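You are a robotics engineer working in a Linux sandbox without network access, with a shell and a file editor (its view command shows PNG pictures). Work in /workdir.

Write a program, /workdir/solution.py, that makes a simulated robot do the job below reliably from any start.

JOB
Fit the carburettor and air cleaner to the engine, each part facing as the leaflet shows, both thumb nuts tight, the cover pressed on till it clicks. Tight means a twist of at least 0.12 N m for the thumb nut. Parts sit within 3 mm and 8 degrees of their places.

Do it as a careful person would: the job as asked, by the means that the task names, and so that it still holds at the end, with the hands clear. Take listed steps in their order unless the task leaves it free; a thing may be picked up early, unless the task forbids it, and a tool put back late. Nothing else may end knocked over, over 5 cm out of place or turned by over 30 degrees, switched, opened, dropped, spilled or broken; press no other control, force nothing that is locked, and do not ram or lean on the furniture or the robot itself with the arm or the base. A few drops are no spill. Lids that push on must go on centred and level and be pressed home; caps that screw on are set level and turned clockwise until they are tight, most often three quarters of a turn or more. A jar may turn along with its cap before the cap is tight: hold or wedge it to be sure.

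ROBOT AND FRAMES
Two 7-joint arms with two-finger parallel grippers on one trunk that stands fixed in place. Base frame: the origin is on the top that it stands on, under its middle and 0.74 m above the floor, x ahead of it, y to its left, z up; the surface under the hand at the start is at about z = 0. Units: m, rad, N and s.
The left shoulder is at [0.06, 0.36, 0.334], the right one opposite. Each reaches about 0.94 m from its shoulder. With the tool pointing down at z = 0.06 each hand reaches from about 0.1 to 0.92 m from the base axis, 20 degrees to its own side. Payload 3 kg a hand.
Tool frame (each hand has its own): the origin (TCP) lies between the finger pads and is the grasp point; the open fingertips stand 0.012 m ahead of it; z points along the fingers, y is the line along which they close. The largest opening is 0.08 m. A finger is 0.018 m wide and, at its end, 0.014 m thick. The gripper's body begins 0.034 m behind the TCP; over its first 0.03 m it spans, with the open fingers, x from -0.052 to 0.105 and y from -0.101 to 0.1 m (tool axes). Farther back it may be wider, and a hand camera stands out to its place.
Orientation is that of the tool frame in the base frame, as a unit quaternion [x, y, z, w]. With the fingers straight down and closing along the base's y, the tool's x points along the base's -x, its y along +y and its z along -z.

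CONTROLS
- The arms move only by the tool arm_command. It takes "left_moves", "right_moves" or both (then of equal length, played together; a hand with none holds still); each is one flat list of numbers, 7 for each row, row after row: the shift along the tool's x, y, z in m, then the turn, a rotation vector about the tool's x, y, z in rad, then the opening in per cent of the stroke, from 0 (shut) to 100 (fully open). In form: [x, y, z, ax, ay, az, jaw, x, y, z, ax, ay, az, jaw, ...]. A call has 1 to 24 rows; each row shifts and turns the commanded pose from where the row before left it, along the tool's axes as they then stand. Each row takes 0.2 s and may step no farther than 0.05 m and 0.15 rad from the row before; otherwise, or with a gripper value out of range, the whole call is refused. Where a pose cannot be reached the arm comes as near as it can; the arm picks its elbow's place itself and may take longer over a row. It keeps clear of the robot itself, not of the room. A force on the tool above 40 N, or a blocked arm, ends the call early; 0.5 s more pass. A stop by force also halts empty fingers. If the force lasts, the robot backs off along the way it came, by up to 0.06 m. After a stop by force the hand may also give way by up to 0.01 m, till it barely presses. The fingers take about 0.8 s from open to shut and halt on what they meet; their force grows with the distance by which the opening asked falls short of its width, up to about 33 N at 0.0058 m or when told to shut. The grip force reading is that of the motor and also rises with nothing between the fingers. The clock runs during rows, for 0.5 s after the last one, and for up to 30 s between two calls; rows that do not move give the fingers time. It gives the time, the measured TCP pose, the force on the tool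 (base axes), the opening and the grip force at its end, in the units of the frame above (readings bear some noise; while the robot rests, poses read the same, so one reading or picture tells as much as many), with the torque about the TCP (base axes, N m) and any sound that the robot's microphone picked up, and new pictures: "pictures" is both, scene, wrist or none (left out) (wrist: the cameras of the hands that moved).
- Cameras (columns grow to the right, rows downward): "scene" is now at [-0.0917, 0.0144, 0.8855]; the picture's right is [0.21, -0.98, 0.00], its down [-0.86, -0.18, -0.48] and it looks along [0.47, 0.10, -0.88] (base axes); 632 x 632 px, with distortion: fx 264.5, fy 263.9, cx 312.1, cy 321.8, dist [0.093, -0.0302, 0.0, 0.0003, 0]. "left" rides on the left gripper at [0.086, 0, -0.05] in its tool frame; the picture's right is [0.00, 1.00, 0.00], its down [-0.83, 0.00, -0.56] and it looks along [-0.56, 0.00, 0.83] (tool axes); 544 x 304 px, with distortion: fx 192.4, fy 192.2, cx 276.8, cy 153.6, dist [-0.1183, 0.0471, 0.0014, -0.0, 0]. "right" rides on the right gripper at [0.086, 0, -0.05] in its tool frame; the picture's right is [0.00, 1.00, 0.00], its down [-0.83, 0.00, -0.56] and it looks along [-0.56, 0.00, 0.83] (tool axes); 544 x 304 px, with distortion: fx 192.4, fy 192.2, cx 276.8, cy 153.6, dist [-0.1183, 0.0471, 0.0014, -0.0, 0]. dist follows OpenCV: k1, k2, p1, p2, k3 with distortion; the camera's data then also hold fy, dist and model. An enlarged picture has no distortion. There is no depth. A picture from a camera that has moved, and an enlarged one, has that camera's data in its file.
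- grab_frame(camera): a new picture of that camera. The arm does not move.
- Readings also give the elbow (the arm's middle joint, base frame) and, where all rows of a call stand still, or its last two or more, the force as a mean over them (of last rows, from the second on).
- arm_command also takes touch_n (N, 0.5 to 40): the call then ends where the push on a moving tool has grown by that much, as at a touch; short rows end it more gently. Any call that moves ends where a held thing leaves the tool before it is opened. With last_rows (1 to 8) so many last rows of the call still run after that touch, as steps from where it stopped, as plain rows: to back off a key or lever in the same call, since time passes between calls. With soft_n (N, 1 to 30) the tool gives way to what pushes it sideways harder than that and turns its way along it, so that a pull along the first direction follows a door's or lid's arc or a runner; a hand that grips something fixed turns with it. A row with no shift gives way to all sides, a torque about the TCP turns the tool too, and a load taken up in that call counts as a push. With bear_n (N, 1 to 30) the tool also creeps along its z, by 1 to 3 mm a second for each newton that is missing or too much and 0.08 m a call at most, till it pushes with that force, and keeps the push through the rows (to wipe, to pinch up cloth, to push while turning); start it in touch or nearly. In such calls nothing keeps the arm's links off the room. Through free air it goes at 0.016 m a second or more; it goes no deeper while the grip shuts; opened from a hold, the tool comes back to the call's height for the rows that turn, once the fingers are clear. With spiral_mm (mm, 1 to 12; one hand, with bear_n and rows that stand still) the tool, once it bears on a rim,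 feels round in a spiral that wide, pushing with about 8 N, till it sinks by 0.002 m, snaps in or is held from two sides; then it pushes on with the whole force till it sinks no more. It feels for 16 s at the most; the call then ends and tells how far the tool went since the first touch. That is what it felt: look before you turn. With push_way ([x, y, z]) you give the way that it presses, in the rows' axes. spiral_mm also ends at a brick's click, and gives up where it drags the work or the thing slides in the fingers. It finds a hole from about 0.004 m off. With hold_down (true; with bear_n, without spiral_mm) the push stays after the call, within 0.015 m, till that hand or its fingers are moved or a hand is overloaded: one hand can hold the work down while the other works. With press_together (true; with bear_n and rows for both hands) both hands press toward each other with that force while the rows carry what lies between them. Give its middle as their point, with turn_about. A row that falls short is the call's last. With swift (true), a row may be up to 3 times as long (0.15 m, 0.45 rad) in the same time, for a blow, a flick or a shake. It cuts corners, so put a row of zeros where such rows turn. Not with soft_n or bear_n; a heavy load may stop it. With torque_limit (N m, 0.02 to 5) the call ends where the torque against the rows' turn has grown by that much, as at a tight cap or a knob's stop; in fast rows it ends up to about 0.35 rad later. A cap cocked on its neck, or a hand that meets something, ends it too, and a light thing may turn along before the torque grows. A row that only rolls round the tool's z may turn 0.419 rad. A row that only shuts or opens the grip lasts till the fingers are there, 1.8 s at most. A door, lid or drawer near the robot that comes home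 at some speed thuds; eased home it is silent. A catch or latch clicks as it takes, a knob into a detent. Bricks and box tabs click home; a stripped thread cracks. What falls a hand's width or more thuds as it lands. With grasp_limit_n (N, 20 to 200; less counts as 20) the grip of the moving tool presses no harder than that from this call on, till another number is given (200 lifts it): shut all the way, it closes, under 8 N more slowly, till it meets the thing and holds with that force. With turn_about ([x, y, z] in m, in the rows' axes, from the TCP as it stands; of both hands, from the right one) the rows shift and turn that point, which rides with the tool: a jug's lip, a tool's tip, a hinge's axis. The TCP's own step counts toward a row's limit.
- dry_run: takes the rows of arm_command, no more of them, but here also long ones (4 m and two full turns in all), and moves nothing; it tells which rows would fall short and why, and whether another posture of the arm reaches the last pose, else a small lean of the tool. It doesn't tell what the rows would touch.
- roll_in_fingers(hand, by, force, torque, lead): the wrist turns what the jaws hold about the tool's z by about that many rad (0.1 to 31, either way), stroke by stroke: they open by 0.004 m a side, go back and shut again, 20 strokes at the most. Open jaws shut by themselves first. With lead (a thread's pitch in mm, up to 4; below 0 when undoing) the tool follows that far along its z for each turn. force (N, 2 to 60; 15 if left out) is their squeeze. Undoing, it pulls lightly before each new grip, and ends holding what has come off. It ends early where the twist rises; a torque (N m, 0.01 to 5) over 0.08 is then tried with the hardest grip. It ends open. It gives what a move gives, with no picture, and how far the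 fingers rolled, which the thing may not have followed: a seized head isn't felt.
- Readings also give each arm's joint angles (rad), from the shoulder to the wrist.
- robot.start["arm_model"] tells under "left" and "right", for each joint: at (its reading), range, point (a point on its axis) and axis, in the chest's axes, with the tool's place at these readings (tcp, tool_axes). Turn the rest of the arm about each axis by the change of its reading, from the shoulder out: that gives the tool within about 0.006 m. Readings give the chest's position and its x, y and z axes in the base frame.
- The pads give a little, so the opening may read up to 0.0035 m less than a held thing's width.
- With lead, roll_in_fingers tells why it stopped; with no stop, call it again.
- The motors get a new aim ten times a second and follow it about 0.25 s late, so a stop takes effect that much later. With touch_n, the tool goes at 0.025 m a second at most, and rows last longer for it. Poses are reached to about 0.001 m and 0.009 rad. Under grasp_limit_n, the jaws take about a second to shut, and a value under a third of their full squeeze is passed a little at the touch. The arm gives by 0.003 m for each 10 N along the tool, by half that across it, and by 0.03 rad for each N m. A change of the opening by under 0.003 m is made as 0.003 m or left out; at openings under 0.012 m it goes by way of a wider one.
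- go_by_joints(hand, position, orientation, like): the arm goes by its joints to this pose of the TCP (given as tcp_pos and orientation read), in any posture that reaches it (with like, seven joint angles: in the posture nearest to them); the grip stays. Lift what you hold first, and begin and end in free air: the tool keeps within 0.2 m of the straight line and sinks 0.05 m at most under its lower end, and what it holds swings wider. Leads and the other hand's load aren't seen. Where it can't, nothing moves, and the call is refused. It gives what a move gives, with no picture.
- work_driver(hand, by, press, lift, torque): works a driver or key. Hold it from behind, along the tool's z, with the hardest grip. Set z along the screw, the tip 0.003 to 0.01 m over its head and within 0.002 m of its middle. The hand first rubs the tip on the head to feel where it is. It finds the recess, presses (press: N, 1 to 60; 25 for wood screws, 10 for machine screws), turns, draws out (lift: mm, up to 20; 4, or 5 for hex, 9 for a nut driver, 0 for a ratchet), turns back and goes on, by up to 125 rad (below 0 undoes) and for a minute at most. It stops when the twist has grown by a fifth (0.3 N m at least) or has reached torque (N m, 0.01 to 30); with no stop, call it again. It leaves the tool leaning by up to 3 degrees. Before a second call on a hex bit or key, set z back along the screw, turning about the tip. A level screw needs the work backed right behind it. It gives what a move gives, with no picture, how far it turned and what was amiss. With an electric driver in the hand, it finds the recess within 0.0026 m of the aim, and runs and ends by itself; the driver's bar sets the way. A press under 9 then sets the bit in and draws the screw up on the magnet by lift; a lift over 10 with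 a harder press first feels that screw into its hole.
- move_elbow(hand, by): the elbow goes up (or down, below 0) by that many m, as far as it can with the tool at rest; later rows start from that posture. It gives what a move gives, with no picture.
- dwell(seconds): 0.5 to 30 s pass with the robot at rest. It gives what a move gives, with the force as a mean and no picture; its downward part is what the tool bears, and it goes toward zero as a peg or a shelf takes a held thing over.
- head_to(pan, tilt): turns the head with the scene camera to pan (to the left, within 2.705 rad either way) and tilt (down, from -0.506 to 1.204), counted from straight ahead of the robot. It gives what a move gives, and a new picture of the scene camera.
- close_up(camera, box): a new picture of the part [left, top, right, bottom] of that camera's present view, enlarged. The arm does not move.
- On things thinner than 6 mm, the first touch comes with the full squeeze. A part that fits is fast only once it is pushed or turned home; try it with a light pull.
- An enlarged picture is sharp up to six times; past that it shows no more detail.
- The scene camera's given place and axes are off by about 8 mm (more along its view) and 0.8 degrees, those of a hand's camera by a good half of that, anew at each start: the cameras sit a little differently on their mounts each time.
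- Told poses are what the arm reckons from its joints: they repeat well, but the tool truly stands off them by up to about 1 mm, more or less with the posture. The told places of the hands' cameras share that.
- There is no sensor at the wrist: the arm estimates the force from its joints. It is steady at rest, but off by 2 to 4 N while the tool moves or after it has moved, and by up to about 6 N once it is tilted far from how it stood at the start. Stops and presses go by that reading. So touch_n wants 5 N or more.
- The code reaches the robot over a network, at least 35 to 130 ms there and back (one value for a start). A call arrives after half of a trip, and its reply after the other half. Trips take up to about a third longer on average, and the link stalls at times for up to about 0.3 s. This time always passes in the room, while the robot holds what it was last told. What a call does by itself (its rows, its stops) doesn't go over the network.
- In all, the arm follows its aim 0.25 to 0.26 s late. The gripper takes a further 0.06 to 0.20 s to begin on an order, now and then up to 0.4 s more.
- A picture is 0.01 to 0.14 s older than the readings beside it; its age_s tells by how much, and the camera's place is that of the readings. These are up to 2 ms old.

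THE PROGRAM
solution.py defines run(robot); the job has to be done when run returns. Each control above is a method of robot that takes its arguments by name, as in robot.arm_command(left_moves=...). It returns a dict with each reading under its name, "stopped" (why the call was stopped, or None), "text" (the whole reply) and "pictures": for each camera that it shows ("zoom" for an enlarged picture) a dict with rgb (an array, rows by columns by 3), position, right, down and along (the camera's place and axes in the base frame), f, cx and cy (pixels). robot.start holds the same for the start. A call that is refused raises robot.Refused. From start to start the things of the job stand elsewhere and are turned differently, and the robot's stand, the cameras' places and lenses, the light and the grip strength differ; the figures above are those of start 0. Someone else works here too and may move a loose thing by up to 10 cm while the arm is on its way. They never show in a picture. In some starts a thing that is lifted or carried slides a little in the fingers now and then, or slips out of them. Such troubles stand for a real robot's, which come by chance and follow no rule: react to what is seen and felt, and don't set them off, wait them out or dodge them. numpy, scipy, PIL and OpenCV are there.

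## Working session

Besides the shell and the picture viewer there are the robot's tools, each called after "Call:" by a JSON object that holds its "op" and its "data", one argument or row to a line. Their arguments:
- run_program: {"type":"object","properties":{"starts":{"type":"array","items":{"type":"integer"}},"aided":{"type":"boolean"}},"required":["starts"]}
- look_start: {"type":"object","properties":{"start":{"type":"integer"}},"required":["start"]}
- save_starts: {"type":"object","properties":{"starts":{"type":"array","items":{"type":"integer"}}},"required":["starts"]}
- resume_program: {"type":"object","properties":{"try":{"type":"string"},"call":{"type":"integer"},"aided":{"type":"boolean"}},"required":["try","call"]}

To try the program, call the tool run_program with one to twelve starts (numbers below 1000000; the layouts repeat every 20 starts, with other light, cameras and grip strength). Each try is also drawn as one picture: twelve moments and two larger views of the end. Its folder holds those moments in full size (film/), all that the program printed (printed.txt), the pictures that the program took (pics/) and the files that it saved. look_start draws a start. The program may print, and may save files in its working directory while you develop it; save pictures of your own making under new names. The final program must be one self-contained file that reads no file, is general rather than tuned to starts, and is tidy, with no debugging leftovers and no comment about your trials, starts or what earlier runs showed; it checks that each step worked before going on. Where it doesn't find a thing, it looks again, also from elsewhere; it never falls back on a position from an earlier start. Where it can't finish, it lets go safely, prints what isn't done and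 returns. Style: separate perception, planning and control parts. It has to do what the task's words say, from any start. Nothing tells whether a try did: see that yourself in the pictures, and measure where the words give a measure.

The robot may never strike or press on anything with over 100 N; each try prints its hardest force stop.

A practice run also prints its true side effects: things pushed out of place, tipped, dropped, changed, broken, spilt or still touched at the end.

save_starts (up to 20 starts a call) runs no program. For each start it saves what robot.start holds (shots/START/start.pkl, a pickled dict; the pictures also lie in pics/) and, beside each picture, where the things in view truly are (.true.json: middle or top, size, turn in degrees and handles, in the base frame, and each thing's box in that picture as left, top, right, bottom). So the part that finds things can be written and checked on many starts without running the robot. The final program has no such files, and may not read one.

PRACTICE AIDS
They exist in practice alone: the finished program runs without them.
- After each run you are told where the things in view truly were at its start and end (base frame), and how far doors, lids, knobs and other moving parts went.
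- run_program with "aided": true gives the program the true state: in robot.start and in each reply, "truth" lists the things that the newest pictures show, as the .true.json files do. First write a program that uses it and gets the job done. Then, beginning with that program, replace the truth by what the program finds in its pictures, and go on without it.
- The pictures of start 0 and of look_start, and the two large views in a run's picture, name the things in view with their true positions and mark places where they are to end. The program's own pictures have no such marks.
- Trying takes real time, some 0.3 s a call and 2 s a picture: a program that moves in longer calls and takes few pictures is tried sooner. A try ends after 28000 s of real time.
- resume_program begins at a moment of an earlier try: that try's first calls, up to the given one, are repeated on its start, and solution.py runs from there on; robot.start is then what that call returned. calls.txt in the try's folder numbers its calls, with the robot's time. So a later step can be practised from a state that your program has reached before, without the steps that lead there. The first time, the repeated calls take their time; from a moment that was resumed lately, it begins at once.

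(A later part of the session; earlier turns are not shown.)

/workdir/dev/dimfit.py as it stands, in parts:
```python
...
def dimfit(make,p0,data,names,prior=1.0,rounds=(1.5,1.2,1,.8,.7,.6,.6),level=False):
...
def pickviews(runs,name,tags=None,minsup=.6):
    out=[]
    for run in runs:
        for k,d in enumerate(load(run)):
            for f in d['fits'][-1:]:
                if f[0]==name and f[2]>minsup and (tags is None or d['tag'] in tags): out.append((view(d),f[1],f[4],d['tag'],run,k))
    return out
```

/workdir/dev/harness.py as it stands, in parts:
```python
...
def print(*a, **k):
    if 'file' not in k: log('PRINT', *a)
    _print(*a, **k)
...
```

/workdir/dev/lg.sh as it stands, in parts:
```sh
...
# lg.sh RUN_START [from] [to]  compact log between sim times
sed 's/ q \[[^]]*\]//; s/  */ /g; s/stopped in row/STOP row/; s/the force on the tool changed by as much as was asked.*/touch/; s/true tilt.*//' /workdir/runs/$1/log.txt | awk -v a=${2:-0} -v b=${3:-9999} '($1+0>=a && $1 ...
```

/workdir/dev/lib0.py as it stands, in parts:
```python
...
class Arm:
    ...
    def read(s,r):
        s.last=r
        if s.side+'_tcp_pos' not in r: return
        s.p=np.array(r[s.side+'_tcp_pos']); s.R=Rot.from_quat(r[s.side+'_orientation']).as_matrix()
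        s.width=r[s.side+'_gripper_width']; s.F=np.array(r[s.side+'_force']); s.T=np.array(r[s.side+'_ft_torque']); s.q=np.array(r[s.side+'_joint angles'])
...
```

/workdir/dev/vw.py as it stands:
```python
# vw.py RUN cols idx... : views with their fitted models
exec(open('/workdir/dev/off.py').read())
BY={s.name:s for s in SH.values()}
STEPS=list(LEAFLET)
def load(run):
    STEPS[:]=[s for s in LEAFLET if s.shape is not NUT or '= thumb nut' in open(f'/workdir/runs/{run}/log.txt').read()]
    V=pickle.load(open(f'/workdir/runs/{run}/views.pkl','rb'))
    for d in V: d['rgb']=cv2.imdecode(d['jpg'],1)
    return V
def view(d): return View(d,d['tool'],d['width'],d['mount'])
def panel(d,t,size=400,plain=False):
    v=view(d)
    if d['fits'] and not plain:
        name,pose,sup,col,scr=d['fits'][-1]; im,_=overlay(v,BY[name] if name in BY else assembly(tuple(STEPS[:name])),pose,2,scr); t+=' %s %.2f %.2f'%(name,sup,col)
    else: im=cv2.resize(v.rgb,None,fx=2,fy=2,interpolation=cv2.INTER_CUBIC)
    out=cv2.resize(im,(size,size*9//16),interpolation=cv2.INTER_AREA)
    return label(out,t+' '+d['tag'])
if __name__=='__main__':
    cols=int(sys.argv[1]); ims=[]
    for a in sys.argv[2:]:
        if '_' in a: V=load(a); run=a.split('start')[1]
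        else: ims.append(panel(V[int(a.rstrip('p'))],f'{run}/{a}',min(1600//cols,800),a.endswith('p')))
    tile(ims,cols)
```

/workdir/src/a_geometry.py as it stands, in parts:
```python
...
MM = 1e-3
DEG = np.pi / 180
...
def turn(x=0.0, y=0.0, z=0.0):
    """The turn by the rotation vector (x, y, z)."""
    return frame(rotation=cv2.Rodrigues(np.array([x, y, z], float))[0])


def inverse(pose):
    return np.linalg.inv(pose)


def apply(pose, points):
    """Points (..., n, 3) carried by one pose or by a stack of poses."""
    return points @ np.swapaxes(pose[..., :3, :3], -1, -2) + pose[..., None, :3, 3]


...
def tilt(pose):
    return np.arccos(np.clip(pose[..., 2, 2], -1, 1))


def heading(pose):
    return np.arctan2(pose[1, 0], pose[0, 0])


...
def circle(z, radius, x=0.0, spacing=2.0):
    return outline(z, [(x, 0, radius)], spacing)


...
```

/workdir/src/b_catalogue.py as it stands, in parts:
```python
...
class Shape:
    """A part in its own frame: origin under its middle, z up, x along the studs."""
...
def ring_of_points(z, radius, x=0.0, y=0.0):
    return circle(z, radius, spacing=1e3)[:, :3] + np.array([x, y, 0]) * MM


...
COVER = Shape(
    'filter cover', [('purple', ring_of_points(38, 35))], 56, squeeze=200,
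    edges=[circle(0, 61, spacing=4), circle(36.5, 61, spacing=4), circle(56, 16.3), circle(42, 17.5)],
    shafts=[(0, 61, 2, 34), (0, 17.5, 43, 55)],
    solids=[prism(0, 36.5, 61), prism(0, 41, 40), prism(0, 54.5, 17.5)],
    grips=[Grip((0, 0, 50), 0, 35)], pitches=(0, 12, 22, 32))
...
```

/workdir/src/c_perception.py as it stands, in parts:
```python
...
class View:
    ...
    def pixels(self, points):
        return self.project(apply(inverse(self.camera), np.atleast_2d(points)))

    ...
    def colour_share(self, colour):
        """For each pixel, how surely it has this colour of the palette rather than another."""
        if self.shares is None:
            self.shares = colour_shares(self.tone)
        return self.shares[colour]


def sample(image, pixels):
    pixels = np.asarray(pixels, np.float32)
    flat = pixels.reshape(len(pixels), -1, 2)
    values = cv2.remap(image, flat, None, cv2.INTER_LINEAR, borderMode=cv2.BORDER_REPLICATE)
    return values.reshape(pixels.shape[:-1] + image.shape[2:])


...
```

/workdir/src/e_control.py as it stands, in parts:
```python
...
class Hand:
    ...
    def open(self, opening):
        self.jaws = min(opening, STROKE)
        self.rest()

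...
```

```bash
cd /workdir; head -1 runs/017_start41/log.txt; grep -h -o "heard[^|]*" runs/*/log.txt | sort | uniq -c; for s in 40 41 44 53 54 55 59 42; do echo == $s; awk '/===== filter cover/,/END/' runs/017_start$s/log.txt | sed 's/ q \[[^]]*\]//; s/  */ /g; s/the force on the tool changed by as much as was asked/touch/' | grep -E "touch_n|seated|PRINT" | tail -5 | cut -c1-230; done
```

```text
   2.2 ['chest axes', 'chest position', 'head pan, tilt', 'left_elbow', 'left_force', 'left_ft_torque', 'left_grip_force', 'left_gripper_width', 'left_joint angles', 'left_orientation', 'left_tcp_pos', 'pictures', 'right_elbow', 'right_force', 'right_ft_torque', 'right_grip_force', 'right_gripper_width', 'right_joint angles', 'right_orientation', 'right_tcp_pos', 'stopped', 'text', 'time_s', 'truth']
      8 heard: snap 
      1 heard: thud 
== 40
 342.9 #277 l arm 4 {'touch_n': 7.0} p [ 222.5 -219.3 63. ] F [ 0.3 -0.7 1.8] w 50.8 g 0 
 355.5 #287 l arm 6 {'touch_n': 11.0} p [375.9 147.1 237.4] F [-2.3 -0.6 1.5] w 35.0 g 40 
 357.5 #288 l arm 6 {'touch_n': 11.0} p [376.3 146.4 214. ] F [-0.8 -0.8 3.8] w 35.0 g 39 stopped in row 6 (left hand): touch; the commanded pose now lies on the row's line, as far along as the tool got
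 359.9 #289 l arm 11 {'touch_n': 38.0} p [376.7 145.9 210.6] F [-2.2 -0.6 4.4] w 35.2 g 40 heard: snap | stops so far: 1, the hardest at 46 N | stopped in row 9 (left hand): the force on the tool passed its limit at 46 N (the read
 364.0 PRINT The carburettor and the air cleaner are fitted.
== 41
 282.3 #244 r arm 5 {'touch_n': 7.0} p [ 274.8 -306.7 66.6] F [ 0. -1.8 1.3] w 51.2 g 0 
 294.8 #254 r arm 6 {'touch_n': 11.0} p [376.1 53.4 238.1] F [0.4 3.9 1.9] w 34.5 g 44 
 296.9 #255 r arm 6 {'touch_n': 11.0} p [375.8 54.2 214.5] F [2.9 1.1 3.2] w 34.5 g 43 stopped in row 6 (right hand): touch; the commanded pose now lies on the row's line, as far along as the tool got
 299.3 #256 r arm 11 {'touch_n': 38.0} p [375.1 54.4 212.5] F [-0.3 0.1 2.7] w 34.3 g 43 heard: snap | stopped in row 9 (right hand): touch; the commanded pose now lies on the row's line, as far along as the tool got
 303.3 PRINT The carburettor and the air cleaner are fitted.
== 44
 319.5 #254 r arm 5 {'touch_n': 7.0} p [ 263.5 -399.2 65.8] F [-0.2 -2.5 -0.4] w 50.7 g 0 
 332.3 #264 r arm 6 {'touch_n': 11.0} p [377.7 -48.9 238.1] F [-1.5 -1.8 0. ] w 35.0 g 43 
 334.5 #265 r arm 6 {'touch_n': 11.0} p [378.1 -47.9 214.1] F [-0.5 -1.7 1.5] w 35.0 g 42 stopped in row 6 (right hand): touch; the commanded pose now lies on the row's line, as far along as the tool got
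 336.8 #266 r arm 11 {'touch_n': 38.0} p [379.5 -47. 212.4] F [-1.8 -1.9 3.6] w 35.1 g 43 heard: snap | stops so far: 1, the hardest at 45 N | stopped in row 9 (right hand): the force on the tool passed its limit at 45 N (the read
 342.1 PRINT The carburettor and the air cleaner are fitted.
== 53
 354.2 #288 r arm 4 {'touch_n': 7.0} p [ 270.9 -369. 64.1] F [1. 0. 1.5] w 50.5 g 0 
 368.1 #298 r arm 6 {'touch_n': 11.0} p [375. 59.9 234.8] F [-0.1 -2.1 -1.6] w 34.6 g 35 
 370.0 #299 r arm 6 {'touch_n': 11.0} p [375.1 59.6 214.8] F [-2.1 -3.5 -3.9] w 34.2 g 34 heard: snap | stopped in row 6 (right hand): touch; the commanded pose now lies on the row's line, as far along as the tool got
 372.3 #300 r arm 11 {'touch_n': 38.0} p [375.4 59.3 213.2] F [-0.7 -3.7 -1.6] w 34.2 g 35 stops so far: 1, the hardest at 41 N | stopped in row 8 (right hand): the force on the tool passed its limit at 41 N (the readings are from
 376.3 PRINT The carburettor and the air cleaner are fitted.
== 54
 284.8 #240 r arm 5 {'touch_n': 7.0} p [ 296.4 -383.1 63.3] F [-1.1 -0.8 1.9] w 50.7 g 0 
 297.6 #250 r arm 6 {'touch_n': 11.0} p [377.1 51.2 236.1] F [-1.7 -1.4 -1. ] w 35.0 g 35 
 299.6 #251 r arm 6 {'touch_n': 11.0} p [377.5 52.4 213.7] F [-0.1 0.2 1.1] w 35.0 g 36 stopped in row 6 (right hand): touch; the commanded pose now lies on the row's line, as far along as the tool got
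 302.0 #252 r arm 11 {'touch_n': 38.0} p [378. 53.6 210.9] F [-0.1 -0.4 3.5] w 35.0 g 35 heard: snap | stops so far: 1, the hardest at 41 N | stopped in row 10 (right hand): the force on the tool passed its limit at 41 N (the read
 305.7 PRINT The carburettor and the air cleaner are fitted.
== 55
 345.9 #289 r arm 5 {'touch_n': 7.0} p [ 232.3 -465. 56.3] F [2. 1.9 1.2] w 51.5 g 0 
 358.9 #299 r arm 6 {'touch_n': 11.0} p [377.8 54.5 236.8] F [-0.3 4. 0.2] w 34.4 g 42 
 360.9 #300 r arm 6 {'touch_n': 11.0} p [378.4 55.5 214.5] F [-0.4 1.4 3. ] w 34.4 g 42 stopped in row 6 (right hand): touch; the commanded pose now lies on the row's line, as far along as the tool got
 363.3 #301 r arm 11 {'touch_n': 38.0} p [377.7 54.7 212.1] F [0.1 1.4 3.1] w 34.3 g 42 heard: snap | stops so far: 1, the hardest at 47 N | stopped in row 9 (right hand): the force on the tool passed its limit at 47 N (the readin
 367.8 PRINT The carburettor and the air cleaner are fitted.
== 59
 290.7 #249 r arm 5 {'touch_n': 7.0} p [ 278.9 -561.6 63.2] F [0.4 0.3 0.8] w 50.6 g 0 
 303.6 #259 r arm 6 {'touch_n': 11.0} p [ 375.5 -148.9 236.5] F [ 1.2 -1. 0.7] w 34.4 g 30 
 305.7 #260 r arm 6 {'touch_n': 11.0} p [ 375.7 -148.8 213.1] F [1.5 2.5 0.1] w 34.4 g 31 stopped in row 6 (right hand): touch; the commanded pose now lies on the row's line, as far along as the tool got
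 307.9 #261 r arm 11 {'touch_n': 38.0} p [ 376.4 -147.2 210.3] F [1.1 0.9 0.8] w 34.4 g 31 heard: snap | stopped in row 8 (right hand): touch; the commanded pose now lies on the row's line, as far along as the tool got
 311.8 PRINT The carburettor and the air cleaner are fitted.
== 42
 331.9 #286 l arm 6 {'touch_n': 11.0} p [376. 50. 236.1] F [ 3.2 0.4 -1.7] w 34.5 g 31 
 333.7 #287 l arm 6 {'touch_n': 11.0} p [377. 48.6 216.2] F [3.6 0.3 0.6] w 34.5 g 31 stopped in row 6 (left hand): touch; the commanded pose now lies on the row's line, as far along as the tool got
 336.3 #288 l arm 11 {'touch_n': 38.0} p [379.1 47.4 211.4] F [2.8 0.1 3.1] w 34.5 g 31 heard: snap | stopped in row 10 (left hand): touch; the commanded pose now lies on the row's line, as far along as the tool got
 340.2 PRINT NOT SEATED
 340.2 PRINT The carburettor and the air cleaner are fitted.
```

```bash
cd /workdir; python3 dev/vw.py 3 017_start50 59 60p 61p 017_start58 59 60 62p; grep -n -i "left the tool" runs/017*/log.txt | cut -c1-420
```

```text
runs/017_start50/log.txt:217: 229.6 #193 l arm 4  p [438.6 402.2 126.3] F [-0.2  0.6  0. ] w 0.0 g 22 q [-0.1 -0.1 -0.   2.8 -0.   0.4 -0.4] stopped in row 4 (left hand): the held thing left the tool; the commanded pose is now the measured one
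runs/017_start53/log.txt:127: 139.1 #112 l arm 5  p [334.7 412.9 102. ] F [-0.1 -0.1  1.1] w 61.9 g 0 q [-0.2 -0.1 -0.   2.8 -0.1  0.7 -0.1] stopped in row 5 (left hand): the held thing left the tool; the commanded pose is now the measured one
runs/017_start55/log.txt:259: 251.7 #213 r arm 4  p [ 498.2 -328.   120.9] F [-0.1  2.4 -2.1] w 0.5 g 0 q [ 0.1  0.1  0.   2.6  0.   0.4 -0.9] stopped in row 4 (right hand): the held thing left the tool; the commanded pose is now the measured one
```

View /workdir/pics/a.png

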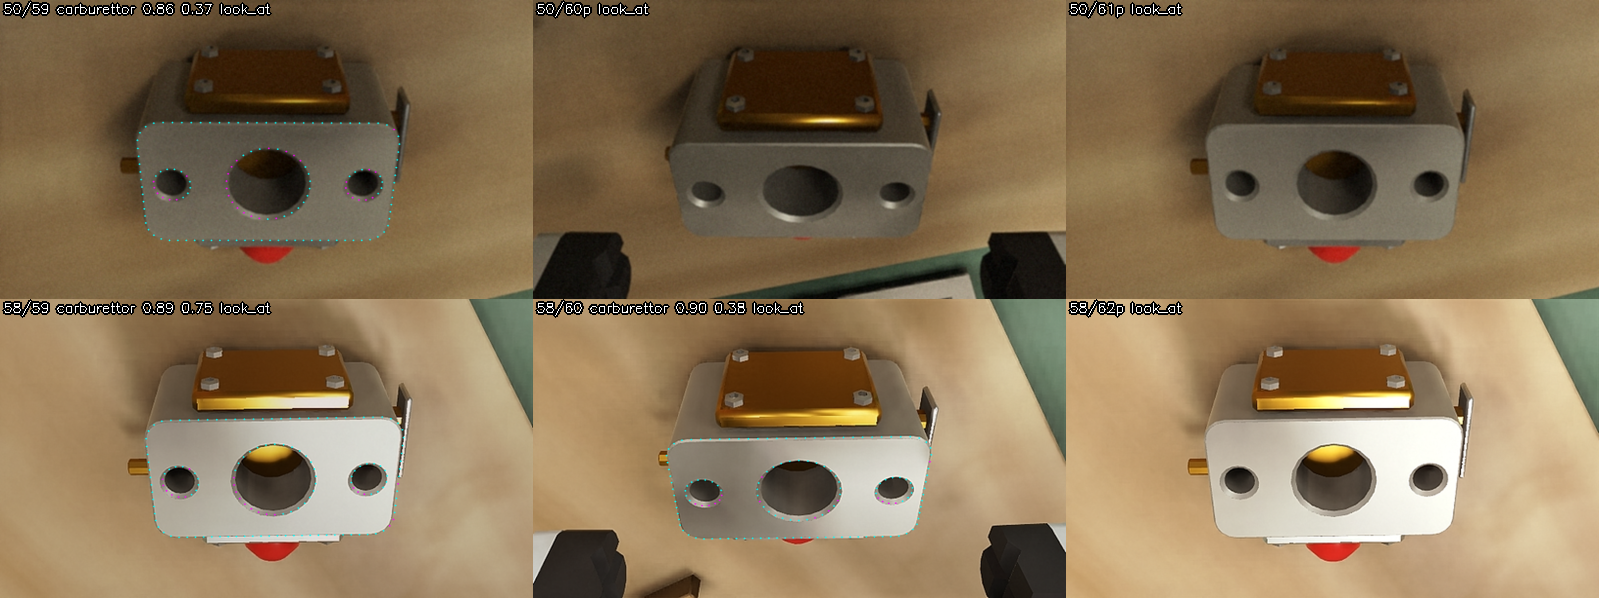

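```bash
cd /workdir; cat > dev/t12.py <<'E'
import sys; sys.argv=sys.argv[:1]
exec(open('/workdir/dev/vw.py').read().split("if __name__")[0])
import os
if not os.path.exists('dev/carb.pkl'):
    C=[]
    for s in (40,41,42,44,48,49,50,53,54,55,58,59):
        V=load(f'017_start{s}')
        for k,d in enumerate(V):
            if d['fits'] and d['fits'][-1][0]=='carburettor' and d['fits'][-1][2]>.6:
                t=[t for t in d['truth'] or [] if t['name']=='new carburettor']
                if not t: continue
                p=d['fits'][-1][1]
                if np.linalg.norm(p[:2,3]-t[0]['centre'][:2])>.02: continue
                if np.cos(heading(p)-t[0]['yaw']*DEG)<0: p=p@turn(z=np.pi)
                d.pop('jpg'); C.append((s,k,d,p))
    pickle.dump(C,open('dev/carb.pkl','wb'))
C=pickle.load(open('dev/carb.pkl','rb'))
def line(y,z,h=14): return np.array([(x,y,z) for x in np.linspace(-h,h,9)])*MM
cues=[('red',ring_of_points(21,2,y=-28)),('brass',line(18,30)),('brass',line(19,28.5)),('steel',line(-18,30)),('steel',line(-19,29))]
for s,k,d,p in C:
    v=view(d); eye=(inverse(p)@v.camera)[:3,3]; eye/=np.linalg.norm(eye)
    r=[[sample(v.colour_share(c),v.pixels(apply(q,pts))).mean() for q in (p,p@turn(z=np.pi))] for c,pts in cues]
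    print(s,k,d['tag'][:5],'eye',eye,' '.join('%5.2f'%(a-b) for a,b in r))
E
python3 dev/t12.py | sort -k6,6 | awk 'NR%2==0' | head -70
```

```text
50 65 look_ eye [-0.    0.46  0.89]  0.42  0.03  0.90  0.36  0.36
50 77 look_ eye [-0.    0.46  0.89]  0.49  0.01  0.92  0.36  0.35
58 66 look_ eye [-0.    0.58  0.81] -0.00  0.84  0.85  0.72  0.72
50 25 seek eye [-0.1   0.25  0.96]  1.00  0.98  0.99  0.55  0.65
54 56 sight eye [0.   0.38 0.92]  0.64  0.97  0.73  0.84  0.74
50 62 look_ eye [0.   0.45 0.89]  0.50  0.04  0.83  0.36  0.36
50 75 look_ eye [-0.   0.6  0.8] -0.00  0.60  0.87  0.21  0.21
42 60 look_ eye [0.   0.61 0.79] -0.00  0.99  0.97  0.69  0.69
54 53 look_ eye [0.   0.69 0.72] -0.00  0.56  0.67  0.17  0.18
53 67 look_ eye [0.   0.71 0.7 ] -0.00  0.54  0.96  0.10  0.10
49 55 look_ eye [-0.32  0.07  0.94]  0.68  0.95  0.94  0.86  0.89
49 57 look_ eye [-0.32  0.07  0.94]  0.67  0.95  0.94  0.80  0.85
49 59 look_ eye [-0.32  0.07  0.94]  0.67  0.95  0.94  0.76  0.82
49 61 look_ eye [-0.32  0.07  0.94]  0.68  0.95  0.94  0.81  0.86
42 25 seek eye [-0.14  0.18  0.97]  0.72  0.29  0.36  0.99  0.99
42 64 sight eye [-0.01  0.39  0.92]  0.63  1.00  0.91  0.40  0.26
58 59 look_ eye [-0.02  0.43  0.9 ]  0.55  0.25  0.82  0.51  0.96
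58 62 look_ eye [-0.01  0.43  0.9 ]  0.56  0.25  0.78  0.51  0.97
58 67 look_ eye [-0.02  0.43  0.9 ]  0.59  0.25  0.77  0.52  0.97
58 70 look_ eye [-0.02  0.43  0.9 ]  0.55  0.26  0.81  0.52  0.96
50 76 look_ eye [-0.02  0.44  0.9 ]  0.50  0.09  0.96  0.42  0.41
53 64 look_ eye [-0.02  0.47  0.88]  0.43  0.76  0.90  0.77  0.77
58 69 look_ eye [-0.02  0.57  0.82] -0.00  0.73  0.82  0.77  0.77
50 66 look_ eye [-0.01  0.61  0.8 ] -0.00  0.64  0.85  0.21  0.21
42 63 look_ eye [-0.01  0.71  0.7 ] -0.00  0.56  0.89  0.04  0.06
58 28 seek eye [-0.27 -0.15  0.95]  0.64  0.97  0.94  0.93  0.92
54 23 seek eye [-0.17 -0.32  0.93]  0.64  0.00  0.01  0.84  0.86
40 63 sight eye [-0.03 -0.36  0.93]  0.61  0.95  0.64  0.82  0.86
44 60 sight eye [-0.02 -0.37  0.93]  0.75  0.71  0.32  0.91  0.84
41 55 look_ eye [-0.03 -0.45  0.89]  0.66 -0.00  0.00  0.05 -0.03
44 55 look_ eye [-0.01 -0.49  0.87]  0.47 -0.00  0.00  0.01 -0.01
40 59 look_ eye [-0.03 -0.61  0.79]  0.55 -0.00  0.00 -0.06 -0.01
44 56 look_ eye [-0.01 -0.63  0.78]  0.55 -0.00  0.00  0.04  0.04
59 60 look_ eye [-0.04 -0.64  0.77]  0.68  0.00  0.00 -0.93 -0.83
40 62 look_ eye [-0.05 -0.7   0.72]  0.58  0.00 -0.00 -0.11 -0.50
41 59 look_ eye [-0.04 -0.7   0.71]  0.59 -0.00 -0.00  0.03 -0.54
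44 59 look_ eye [-0.02 -0.7   0.71]  0.69  0.00  0.00 -0.30 -0.30
55 56 look_ eye [ 0.03 -0.46  0.89]  0.44 -0.00  0.00  0.01 -0.02
55 58 look_ eye [ 0.04 -0.69  0.72]  0.45  0.00 -0.00 -0.02 -0.40
40 27 seek eye [0.27 0.13 0.96]  0.70  0.93  0.94  0.89  0.94
41 27 seek eye [ 0.29 -0.09  0.95]  0.67  0.97  0.96  0.93  0.94
55 28 seek eye [ 0.36 -0.04  0.93]  0.30  0.40  0.30  0.99  0.99
53 62 look_ eye [0.01 0.47 0.88]  0.40  0.81  0.90  0.80  0.80
42 56 look_ eye [0.01 0.5  0.86]  0.07  0.93  0.99  0.69  0.69
50 63 look_ eye [0.01 0.61 0.79] -0.00  0.54  0.71  0.18  0.19
50 78 look_ eye [0.01 0.62 0.79] -0.00  0.51  0.82  0.18  0.18
```

```bash
cd /workdir; cat > dev/t13.py <<'E'
exec(open('/workdir/dev/dimfit.py').read())
runs=[f'017_start{s}' for s in (40,41,42,44,53,54,55,59)]
vs=pickviews(runs,'filter cover',['look_at'])
data=[]
for v,p,scr,tag,run,k in vs:
    if p[2,3]<.03 and tilt(p)<.06 and run[-2:] in('41','44','54','53','59'): data.append((v,p,scr,.01)); print(run,k,p[:3,3]*1000,tilt(p)/DEG)
def make(r0,r1,z1,rk,zk,rb,zb): return Shape('c',[],56,[circle(0,r0,spacing=4),circle(z1,r1,spacing=4),circle(zk,rk),circle(zb,rb)],COVER.solids)
dimfit(make,[61,61,36.5,16.3,56,17.5,42],data,'r0 r1 z1 rk zk rb zb',prior=1.5)
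E
python3 dev/t13.py; grep -h "cover" runs/017_start{41,44,53,54,59}/log.txt | grep -E "ERR" | cut -c1-170 | sed 's/  */ /g'
```

```text
017_start41 79 [ 270.81 -307.06    8.7 ] 3.260029328259524e-05
017_start41 80 [ 271.01 -307.04    8.99] 0.16013860570982671
017_start44 79 [ 259.9  -398.76    8.31] 3.9282866779736074e-05
017_start44 80 [ 260.04 -398.73    8.38] 8.525347756312806e-05
r0=61.00(1.50) r1=60.02(0.22) z1=37.61(0.58) rk=15.81(0.07) zk=57.93(0.53) rb=17.50(1.50) zb=40.32(1.31) 
 rms [0.06 0.12 0.06 0.15]
   [ 270.89 -307.12   10.47] tilt 0.0   [ 270.82 -306.89   10.04] tilt 0.0   [ 259.87 -398.69   10.09] tilt 0.0   [ 259.64 -398.65    9.44] tilt 0.0
 23.3 v9 seek identify filter cover sup 0.84 col 0.99 [ 270.6 -308. 33.3] tilt 0.0 yaw 1.2 ERR [-0.4 -1. -4.7] true tilt 0 yaw -143.0
 278.4 v79 pick track filter cover sup 1.00 col 0.95 [ 270.8 -307.1 36.7] tilt 0.0 yaw 0.8 ERR [-0.2 -0.1 -1.3] true tilt 0 yaw -143.0
 279.8 v80 pick track filter cover sup 0.94 col 0.96 [ 271.3 -306.8 36.9] tilt 0.0 yaw 0.3 ERR [ 0.3 0.2 -1.1] true tilt 0 yaw -143.0
 279.8 v80 pick refine filter cover sup 0.94 col 0.96 [ 271. -307. 37.] tilt 0.2 yaw 0.2 ERR [ 0. 0. -1.] true tilt 0 yaw -143.0
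 279.8 v80 pick settle filter cover sup 0.94 col 0.96 [ 271. -307. 37.] tilt 0.2 yaw 0.2 ERR [ 0. 0. -1.] true tilt 0 yaw -143.0
 289.2 v81 sight_load match filter cover sup 0.69 col 0.71 [367.4 150.8 276.9] tilt 0.6 yaw 95.2 ERR [-0.6 0.8 -1.1] true tilt 0 yaw -51.0
 289.2 v81 sight_load match filter cover sup 0.74 col 0.70 [367.6 149.6 276.6] tilt 6.9 yaw 95.8 ERR [-0.4 -0.4 -1.4] true tilt 0 yaw -51.0
 291.7 v83 sight_load match filter cover sup 0.68 col 0.72 [376.2 50.5 226.2] tilt 0.2 yaw 94.7 ERR [ 0.2 -0.5 -0.8] true tilt 6 yaw -51.0
 291.7 v83 sight_load match filter cover sup 0.68 col 0.74 [376. 51.7 226.2] tilt 7.3 yaw 95.7 ERR [-0. 0.7 -0.8] true tilt 6 yaw -51.0
 303.3 v84 <genexpr> refine filter cover sup 0.89 col 0.99 [375.6 50.3 183.6] tilt 0.4 yaw -86.2 ERR [ 0.6 0.3 -1.4] true tilt 0 yaw -51.0
 303.3 v84 <genexpr> refine filter cover sup 0.90 col 0.99 [375.5 50.3 183.7] tilt 0.4 yaw -86.2 ERR [ 0.5 0.3 -1.3] true tilt 0 yaw -51.0
 22.9 v9 seek identify filter cover sup 0.85 col 1.00 [ 259.5 -398.4 33.2] tilt 0.0 yaw 0.4 ERR [ 0.5 -0.4 -4.8] true tilt 0 yaw -136.0
 315.3 v79 pick track filter cover sup 1.00 col 1.00 [ 259.9 -398.8 36.3] tilt 0.0 yaw 0.6 ERR [ 0.9 -0.8 -1.7] true tilt 0 yaw -136.0
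 316.8 v80 pick track filter cover sup 0.93 col 1.00 [ 260.3 -398.7 36.4] tilt 0.0 yaw 0.9 ERR [ 1.3 -0.7 -1.6] true tilt 0 yaw -136.0
 316.8 v80 pick refine filter cover sup 0.90 col 1.00 [ 260.1 -398.7 36.4] tilt 0.2 yaw 1.3 ERR [ 1.1 -0.7 -1.6] true tilt 0 yaw -136.0
 316.8 v80 pick settle filter cover sup 0.88 col 1.00 [ 260. -398.7 36.4] tilt 0.0 yaw 1.4 ERR [ 1. -0.7 -1.6] true tilt 0 yaw -136.0
 326.5 v81 sight_load match filter cover sup 0.73 col 0.73 [446.8 22. 276.2] tilt 0.7 yaw 45.1 ERR [ 0.8 -0. -0.8] true tilt 0 yaw -91.0
 326.5 v81 sight_load match filter cover sup 0.73 col 0.73 [446.8 22. 276.2] tilt 0.7 yaw 45.1 ERR [ 0.8 -0. -0.8] true tilt 0 yaw -91.0
 326.5 v81 sight_load refine filter cover sup 0.73 col 0.73 [446.8 22. 276.2] tilt 0.3 yaw 45.2 ERR [ 0.8 0. -0.8] true tilt 0 yaw -91.0
 329.3 v83 sight_load match filter cover sup 0.77 col 0.73 [375.5 -51. 226.9] tilt 0.5 yaw 46.0 ERR [ 1.5 1. -1.1] true tilt 0 yaw -90.0
 329.3 v83 sight_load match filter cover sup 0.77 col 0.73 [375.5 -51. 226.9] tilt 0.5 yaw 46.0 ERR [ 1.5 1. -1.1] true tilt 0 yaw -90.0
 329.3 v83 sight_load refine filter cover sup 0.77 col 0.73 [375.5 -51. 226.9] tilt 0.4 yaw 46.1 ERR [ 1.5 1. -1.1] true tilt 0 yaw -90.0
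 342.1 v84 <genexpr> refine filter cover sup 0.87 col 1.00 [376.2 -50.4 183.5] tilt 0.3 yaw -90.0 ERR [ 1.2 -0.4 -1.5] true tilt 0 yaw -90.0
 342.1 v84 <genexpr> refine filter cover sup 0.84 col 1.00 [376.2 -50.3 183.6] tilt 0.4 yaw -90.0 ERR [ 1.2 -0.3 -1.4] true tilt 0 yaw -90.0
 23.2 v9 seek identify filter cover sup 0.89 col 0.99 [ 267.2 -366.9 34.1] tilt 7.0 yaw -7.0 ERR [-0.8 -0.9 -0.9] true tilt 7 yaw 31.0
 350.3 v89 pick track filter cover sup 0.97 col 1.00 [ 268. -365.3 33.9] tilt 6.6 yaw -7.7 ERR [-0. 0.7 -1.1] true tilt 7 yaw 31.0
 351.7 v90 pick track filter cover sup 0.90 col 0.98 [ 268.1 -365.4 34.8] tilt 6.5 yaw -7.1 ERR [ 0.1 0.6 -0.2] true tilt 7 yaw 31.0
 351.7 v90 pick refine filter cover sup 0.91 col 0.98 [ 268. -365.4 34.4] tilt 6.6 yaw -7.4 ERR [ 0. 0.6 -0.6] true tilt 7 yaw 31.0
 351.7 v90 pick settle filter cover sup 0.91 col 0.98 [ 268. -365.4 34.4] tilt 6.6 yaw -7.4 ERR [ 0. 0.6 -0.6] true tilt 7 yaw 31.0
 362.3 v91 sight_load match filter cover sup 0.69 col 0.68 [366.7 151.9 276.2] tilt 0.7 yaw 95.3 ERR [-0.3 0.9 0.2] true tilt 0 yaw 129.0
 362.3 v91 sight_load match filter cover sup 0.79 col 0.67 [366.6 151.4 276.2] tilt 3.3 yaw 94.5 ERR [-0.4 0.4 0.2] true tilt 0 yaw 129.0
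 365.0 v93 sight_load match filter cover sup 0.64 col 0.69 [375.6 50.3 227.9] tilt 1.3 yaw 94.2 ERR [-0.4 0.3 0.9] true tilt 3 yaw 129.0
 365.0 v93 sight_load match filter cover sup 0.71 col 0.70 [375.4 49.1 228.5] tilt 7.4 yaw 95.7 ERR [-0.6 -0.9 1.5] true tilt 3 yaw 129.0
 376.3 v94 <genexpr> refine filter cover sup 0.87 col 1.00 [374.6 50. 184.3] tilt 0.5 yaw -87.6 ERR [-0.4 0. -0.7] true tilt 0 yaw 128.0
 376.3 v94 <genexpr> refine filter cover sup 0.88 col 1.00 [374.6 50.1 184.4] tilt 0.6 yaw -87.5 ERR [-0.4 0.1 -0.6] true tilt 0 yaw 128.0
 23.1 v9 seek identify filter cover sup 0.93 col 0.94 [ 291.9 -377.2 34.9] tilt 8.3 yaw 6.0 ERR [-1.1 -0.2 -1.1] true tilt 8 yaw -16.0
 280.8 v75 pick track filter cover sup 0.92 col 1.00 [ 294.1 -377.8 35.8] tilt 7.7 yaw 5.7 ERR [ 1.1 -0.8 -0.2] true tilt 8 yaw -16.0
 282.1 v76 pick track filter cover sup 0.86 col 0.98 [ 293.7 -377.7 35.5] tilt 7.9 yaw 5.4 ERR [ 0.7 -0.7 -0.5] true tilt 8 yaw -16.0
 282.1 v76 pick refine filter cover sup 0.85 col 0.98 [ 293.9 -377.7 35.5] tilt 7.9 yaw 5.3 ERR [ 0.9 -0.7 -0.5] true tilt 8 yaw -16.0
 282.1 v76 pick settle filter cover sup 0.85 col 0.98 [ 293.9 -377.7 35.5] tilt 7.9 yaw 5.3 ERR [ 0.9 -0.7 -0.5] true tilt 8 yaw -16.0
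 292.5 v77 sight_load match filter cover sup 0.82 col 0.69 [423.4 137.5 276.8] tilt 0.3 yaw 91.2 ERR [ 0.4 0.5 -0.2] true tilt 1 yaw 70.0
 292.5 v77 sight_load refine filter cover sup 0.80 col 0.69 [423.5 137.6 276.7] tilt 0.3 yaw 91.1 ERR [ 0.5 0.6 -0.3] true tilt 1 yaw 70.0
 294.9 v79 sight_load match filter cover sup 0.82 col 0.69 [375.5 48.5 226.1] tilt 0.2 yaw 91.7 ERR [ 0.5 0.5 -0.9] true tilt 1 yaw 70.0
 294.9 v79 sight_load refine filter cover sup 0.79 col 0.69 [375.5 48.5 226.1] tilt 0.2 yaw 91.0 ERR [ 0.5 0.5 -0.9] true tilt 1 yaw 70.0
 305.7 v80 <genexpr> refine filter cover sup 0.91 col 0.99 [374.9 50.4 183.8] tilt 0.1 yaw -89.2 ERR [-0.1 0.4 -1.2] true tilt 0 yaw 69.0
 305.7 v80 <genexpr> refine filter cover sup 0.91 col 0.99 [374.9 50.4 183.8] tilt 0.1 yaw -89.2 ERR [-0.1 0.4 -1.2] true tilt 0 yaw 69.0
 23.1 v9 seek identify filter cover sup 0.90 col 1.00 [ 278.7 -554.2 33.5] tilt 9.3 yaw 6.3 ERR [-0.3 0.8 -3.5] true tilt 8 yaw -176.0
 286.8 v80 pick track filter cover sup 0.88 col 1.00 [ 278.9 -555.6 35.1] tilt 9.0 yaw 6.1 ERR [-0.1 -0.6 -1.9] true tilt 8 yaw -176.0
 288.2 v81 pick track filter cover sup 0.86 col 1.00 [ 278.9 -556. 35. ] tilt 9.1 yaw 5.4 ERR [-0.1 -1. -2. ] true tilt 8 yaw -176.0
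 288.2 v81 pick refine filter cover sup 0.84 col 1.00 [ 278.9 -555.8 35.1] tilt 9.1 yaw 4.4 ERR [-0.1 -0.8 -1.9] true tilt 8 yaw -176.0
 288.2 v81 pick settle filter cover sup 0.84 col 1.00 [ 278.9 -555.8 35.1] tilt 9.1 yaw 4.4 ERR [-0.1 -0.8 -1.9] true tilt 8 yaw -176.0
 298.3 v82 sight_load match filter cover sup 0.85 col 0.68 [403.7 -53.8 276.9] tilt 0.2 yaw 136.0 ERR [ 0.7 0.2 -1.1] true tilt 1 yaw -48.0
 298.3 v82 sight_load refine filter cover sup 0.77 col 0.68 [403.5 -53.8 276.8] tilt 0.3 yaw 134.2 ERR [ 0.5 0.2 -1.2] true tilt 1 yaw -48.0
 300.9 v84 sight_load match filter cover sup 0.82 col 0.70 [ 376.7 -150.5 227. ] tilt 0.0 yaw 132.0 ERR [ 0.7 0.5 -1. ] true tilt 1 yaw -47.0
 300.9 v84 sight_load refine filter cover sup 0.88 col 0.68 [ 376.5 -150.5 227. ] tilt 0.0 yaw 135.0 ERR [ 0.5 0.5 -1. ] true tilt 1 yaw -47.0
 311.8 v85 <genexpr> refine filter cover sup 0.92 col 1.00 [ 376. -150.4 182.6] tilt 0.3 yaw -90.8 ERR [ 1. -0.4 -2.4] true tilt 0 yaw -47.0
 311.8 v85 <genexpr> refine filter cover sup 0.92 col 1.00 [ 376. -150.5 182.6] tilt 0.3 yaw -90.8 ERR [ 1. -0.5 -2.4] true tilt 0 yaw -47.0
```

```bash
cd /workdir; python3 - <<'E'
import pickle
L=pickle.load(open('dev/layouts.pkl','rb'))
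for t in L[3]: print({k:v for k,v in t.items() if k not in('box',)})
E
python3 dev/vw.py 3 017_start41 79 80 81 83 84 017_start44 81
```

```text
{'name': 'intake gasket', 'centre': [0.29, 0.225, 0.02], 'size': [0.062, 0.038, 0.002], 'yaw': -90.0, 'tilt': 0, 'foot_top_z': [0.019, 0.021]}
{'name': 'insulator block', 'centre': [0.195, 0.28, 0.013], 'size': [0.062, 0.038, 0.016], 'yaw': -2.0, 'tilt': 10, 'foot_top_z': [0.0, 0.026]}
{'name': 'baffle plate', 'centre': [0.299, 0.415, 0.031], 'size': [0.068, 0.058, 0.024], 'yaw': -90.0, 'tilt': 0, 'foot_top_z': [0.019, 0.043]}
{'name': 'intake gasket', 'centre': [0.37, 0.225, 0.02], 'size': [0.062, 0.038, 0.002], 'yaw': -90.0, 'tilt': 0, 'foot_top_z': [0.019, 0.021]}
{'name': 'new carburettor', 'centre': [0.421, 0.385, 0.027], 'size': [0.071, 0.055, 0.034], 'yaw': 103.0, 'tilt': 0, 'foot_top_z': [0.01, 0.044]}
{'name': 'filter base', 'centre': [0.437, -0.145, 0.017], 'size': [0.122, 0.122, 0.014], 'yaw': -90.0, 'tilt': 0, 'foot_top_z': [0.01, 0.024]}
{'name': 'pleated element', 'centre': [0.466, -0.354, 0.026], 'size': [0.092, 0.092, 0.032], 'yaw': 103.0, 'tilt': 0, 'foot_top_z': [0.01, 0.042]}
{'name': 'pre-filter sleeve', 'centre': [0.288, -0.14, 0.025], 'size': [0.107, 0.107, 0.03], 'yaw': -90.0, 'tilt': 0, 'foot_top_z': [0.01, 0.04]}
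{'name': 'thumb nut', 'centre': [0.262, 0.11, 0.019], 'size': [0.016, 0.016, 0.017], 'yaw': -90.0, 'tilt': 0, 'foot_top_z': [0.01, 0.027]}
{'name': 'thumb nut', 'centre': [0.201, -0.115, 0.009], 'size': [0.016, 0.016, 0.017], 'yaw': -100.0, 'tilt': 0, 'foot_top_z': [0.0, 0.017]}
{'name': 'filter cover', 'centre': [0.295, -0.314, 0.038], 'size': [0.122, 0.122, 0.056], 'yaw': -165.0, 'tilt': 0, 'foot_top_z': [0.01, 0.066]}
{'name': 'intake leaflet', 'centre': [0.646, 0.049, 0.133], 'size': [0.42, 0.193, 0.265], 'yaw': -89.0, 'tilt': 0, 'foot_top_z': [0.0, 0.265]}
{'name': 'towel', 'centre': [0.338, 0.604, 0.022], 'corners': [[0.449, 0.548, 0.003], [0.302, 0.706, 0.016], [0.23, 0.609, 0.008], [0.394, 0.501, 0.006]], 'top_z': 0.067, 'own_corners': [[0.307, 0.686, 0.003], [0.23, 0.609, 0.008], [0.449, 0.548, 0.003], [0.395, 0.674, 0.021]], 'lies_open': 0.25}
{'name': 'short engine', 'centre': [0.375, 0.055, 0.09], 'size': [0.21, 0.13, 0.159], 'yaw': -90.0, 'tilt': 0, 'foot_top_z': [0.01, 0.169]}
{'name': 'intake kit board', 'centre': [0.375, 0.05, 0.01], 'size': [0.82, 0.3, 0.019], 'yaw': -90.0, 'tilt': 0, 'foot_top_z': [0.0, 0.019]}
```

View /workdir/pics/a.png

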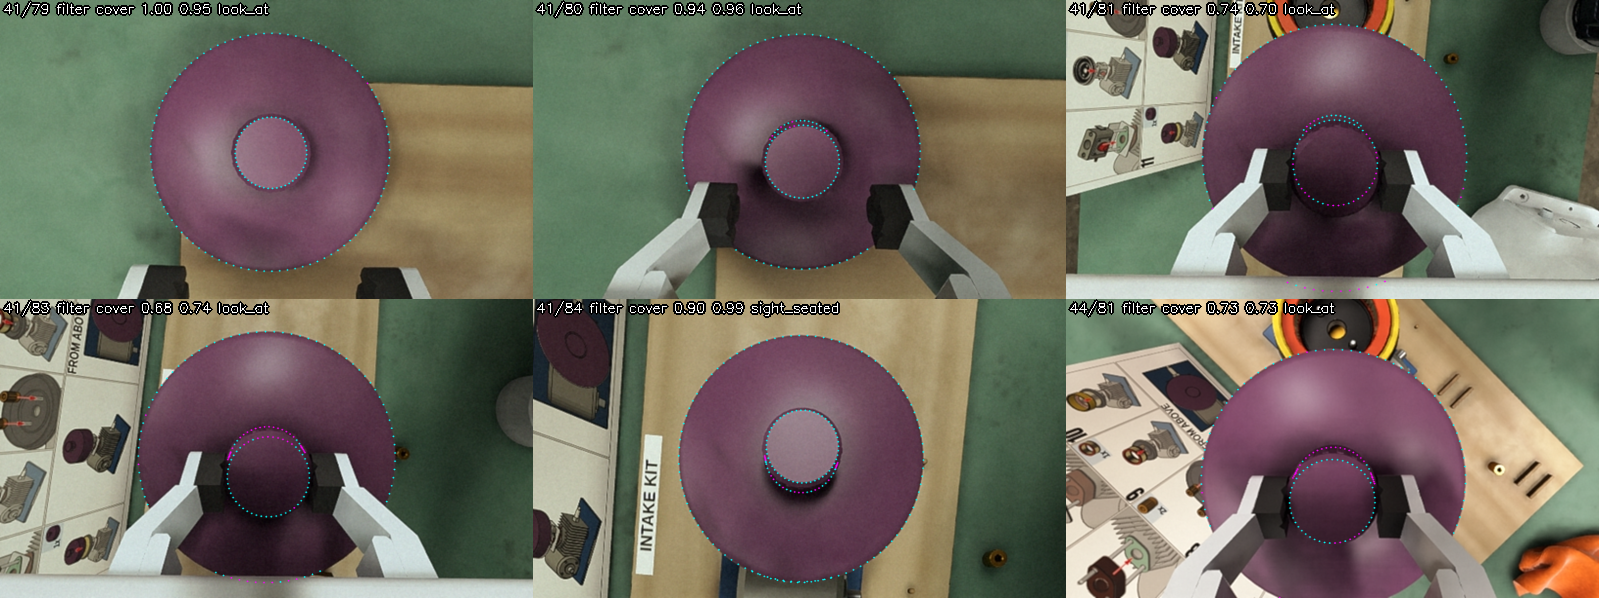

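```bash
cd /workdir; python3 - <<'E'
import pickle,numpy as np
L=pickle.load(open('dev/layouts.pkl','rb'))
kit=('intake gasket','insulator block','baffle plate','new carburettor','filter base','pleated element','pre-filter sleeve','thumb nut','filter cover','intake leaflet','short engine','intake kit board')
for n in range(20):
    T=L[n]; P=[t for t in T if t['name'] in kit[:9]]
    out=[]
    for t in T:
        if t['name'] in kit: continue
        c=np.array(t['centre']); near=min(P,key=lambda p:np.linalg.norm(np.array(p['centre'][:2])-c[:2]))
        d=np.linalg.norm(np.array(near['centre'][:2])-c[:2])
        if d<.36: out.append('%s %s sz %s top %s ->%s %.2f'%(t['name'],c[:2].round(2).tolist(),np.round(t.get('size',[0,0])[:2],2).tolist(),t.get('top_z',t.get('foot_top_z',[0,0])[1]),near['name'][:9],d))
    print(n,'; '.join(out))
E
```

```text
0 towel [0.34, 0.7] sz [0, 0] top 0.067 ->baffle pl 0.19
1 towel [0.34, 0.6] sz [0, 0] top 0.067 ->baffle pl 0.19
2 towel [0.34, 0.6] sz [0, 0] top 0.067 ->baffle pl 0.19
3 towel [0.34, 0.6] sz [0, 0] top 0.067 ->baffle pl 0.19
4 
5 towel [0.34, 0.45] sz [0, 0] top 0.067 ->baffle pl 0.19
6 towel [0.34, 0.6] sz [0, 0] top 0.067 ->baffle pl 0.19
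7 towel [0.34, 0.5] sz [0, 0] top 0.067 ->new carbu 0.17
8 towel [0.34, 0.6] sz [0, 0] top 0.067 ->baffle pl 0.19
9 towel [0.34, 0.6] sz [0, 0] top 0.067 ->baffle pl 0.19
10 towel [0.34, 0.7] sz [0, 0] top 0.067 ->baffle pl 0.19
11 towel [0.34, 0.6] sz [0, 0] top 0.067 ->baffle pl 0.19
12 
13 
14 towel [0.34, 0.6] sz [0, 0] top 0.067 ->baffle pl 0.19
15 
16 
17 
18 
19 
```

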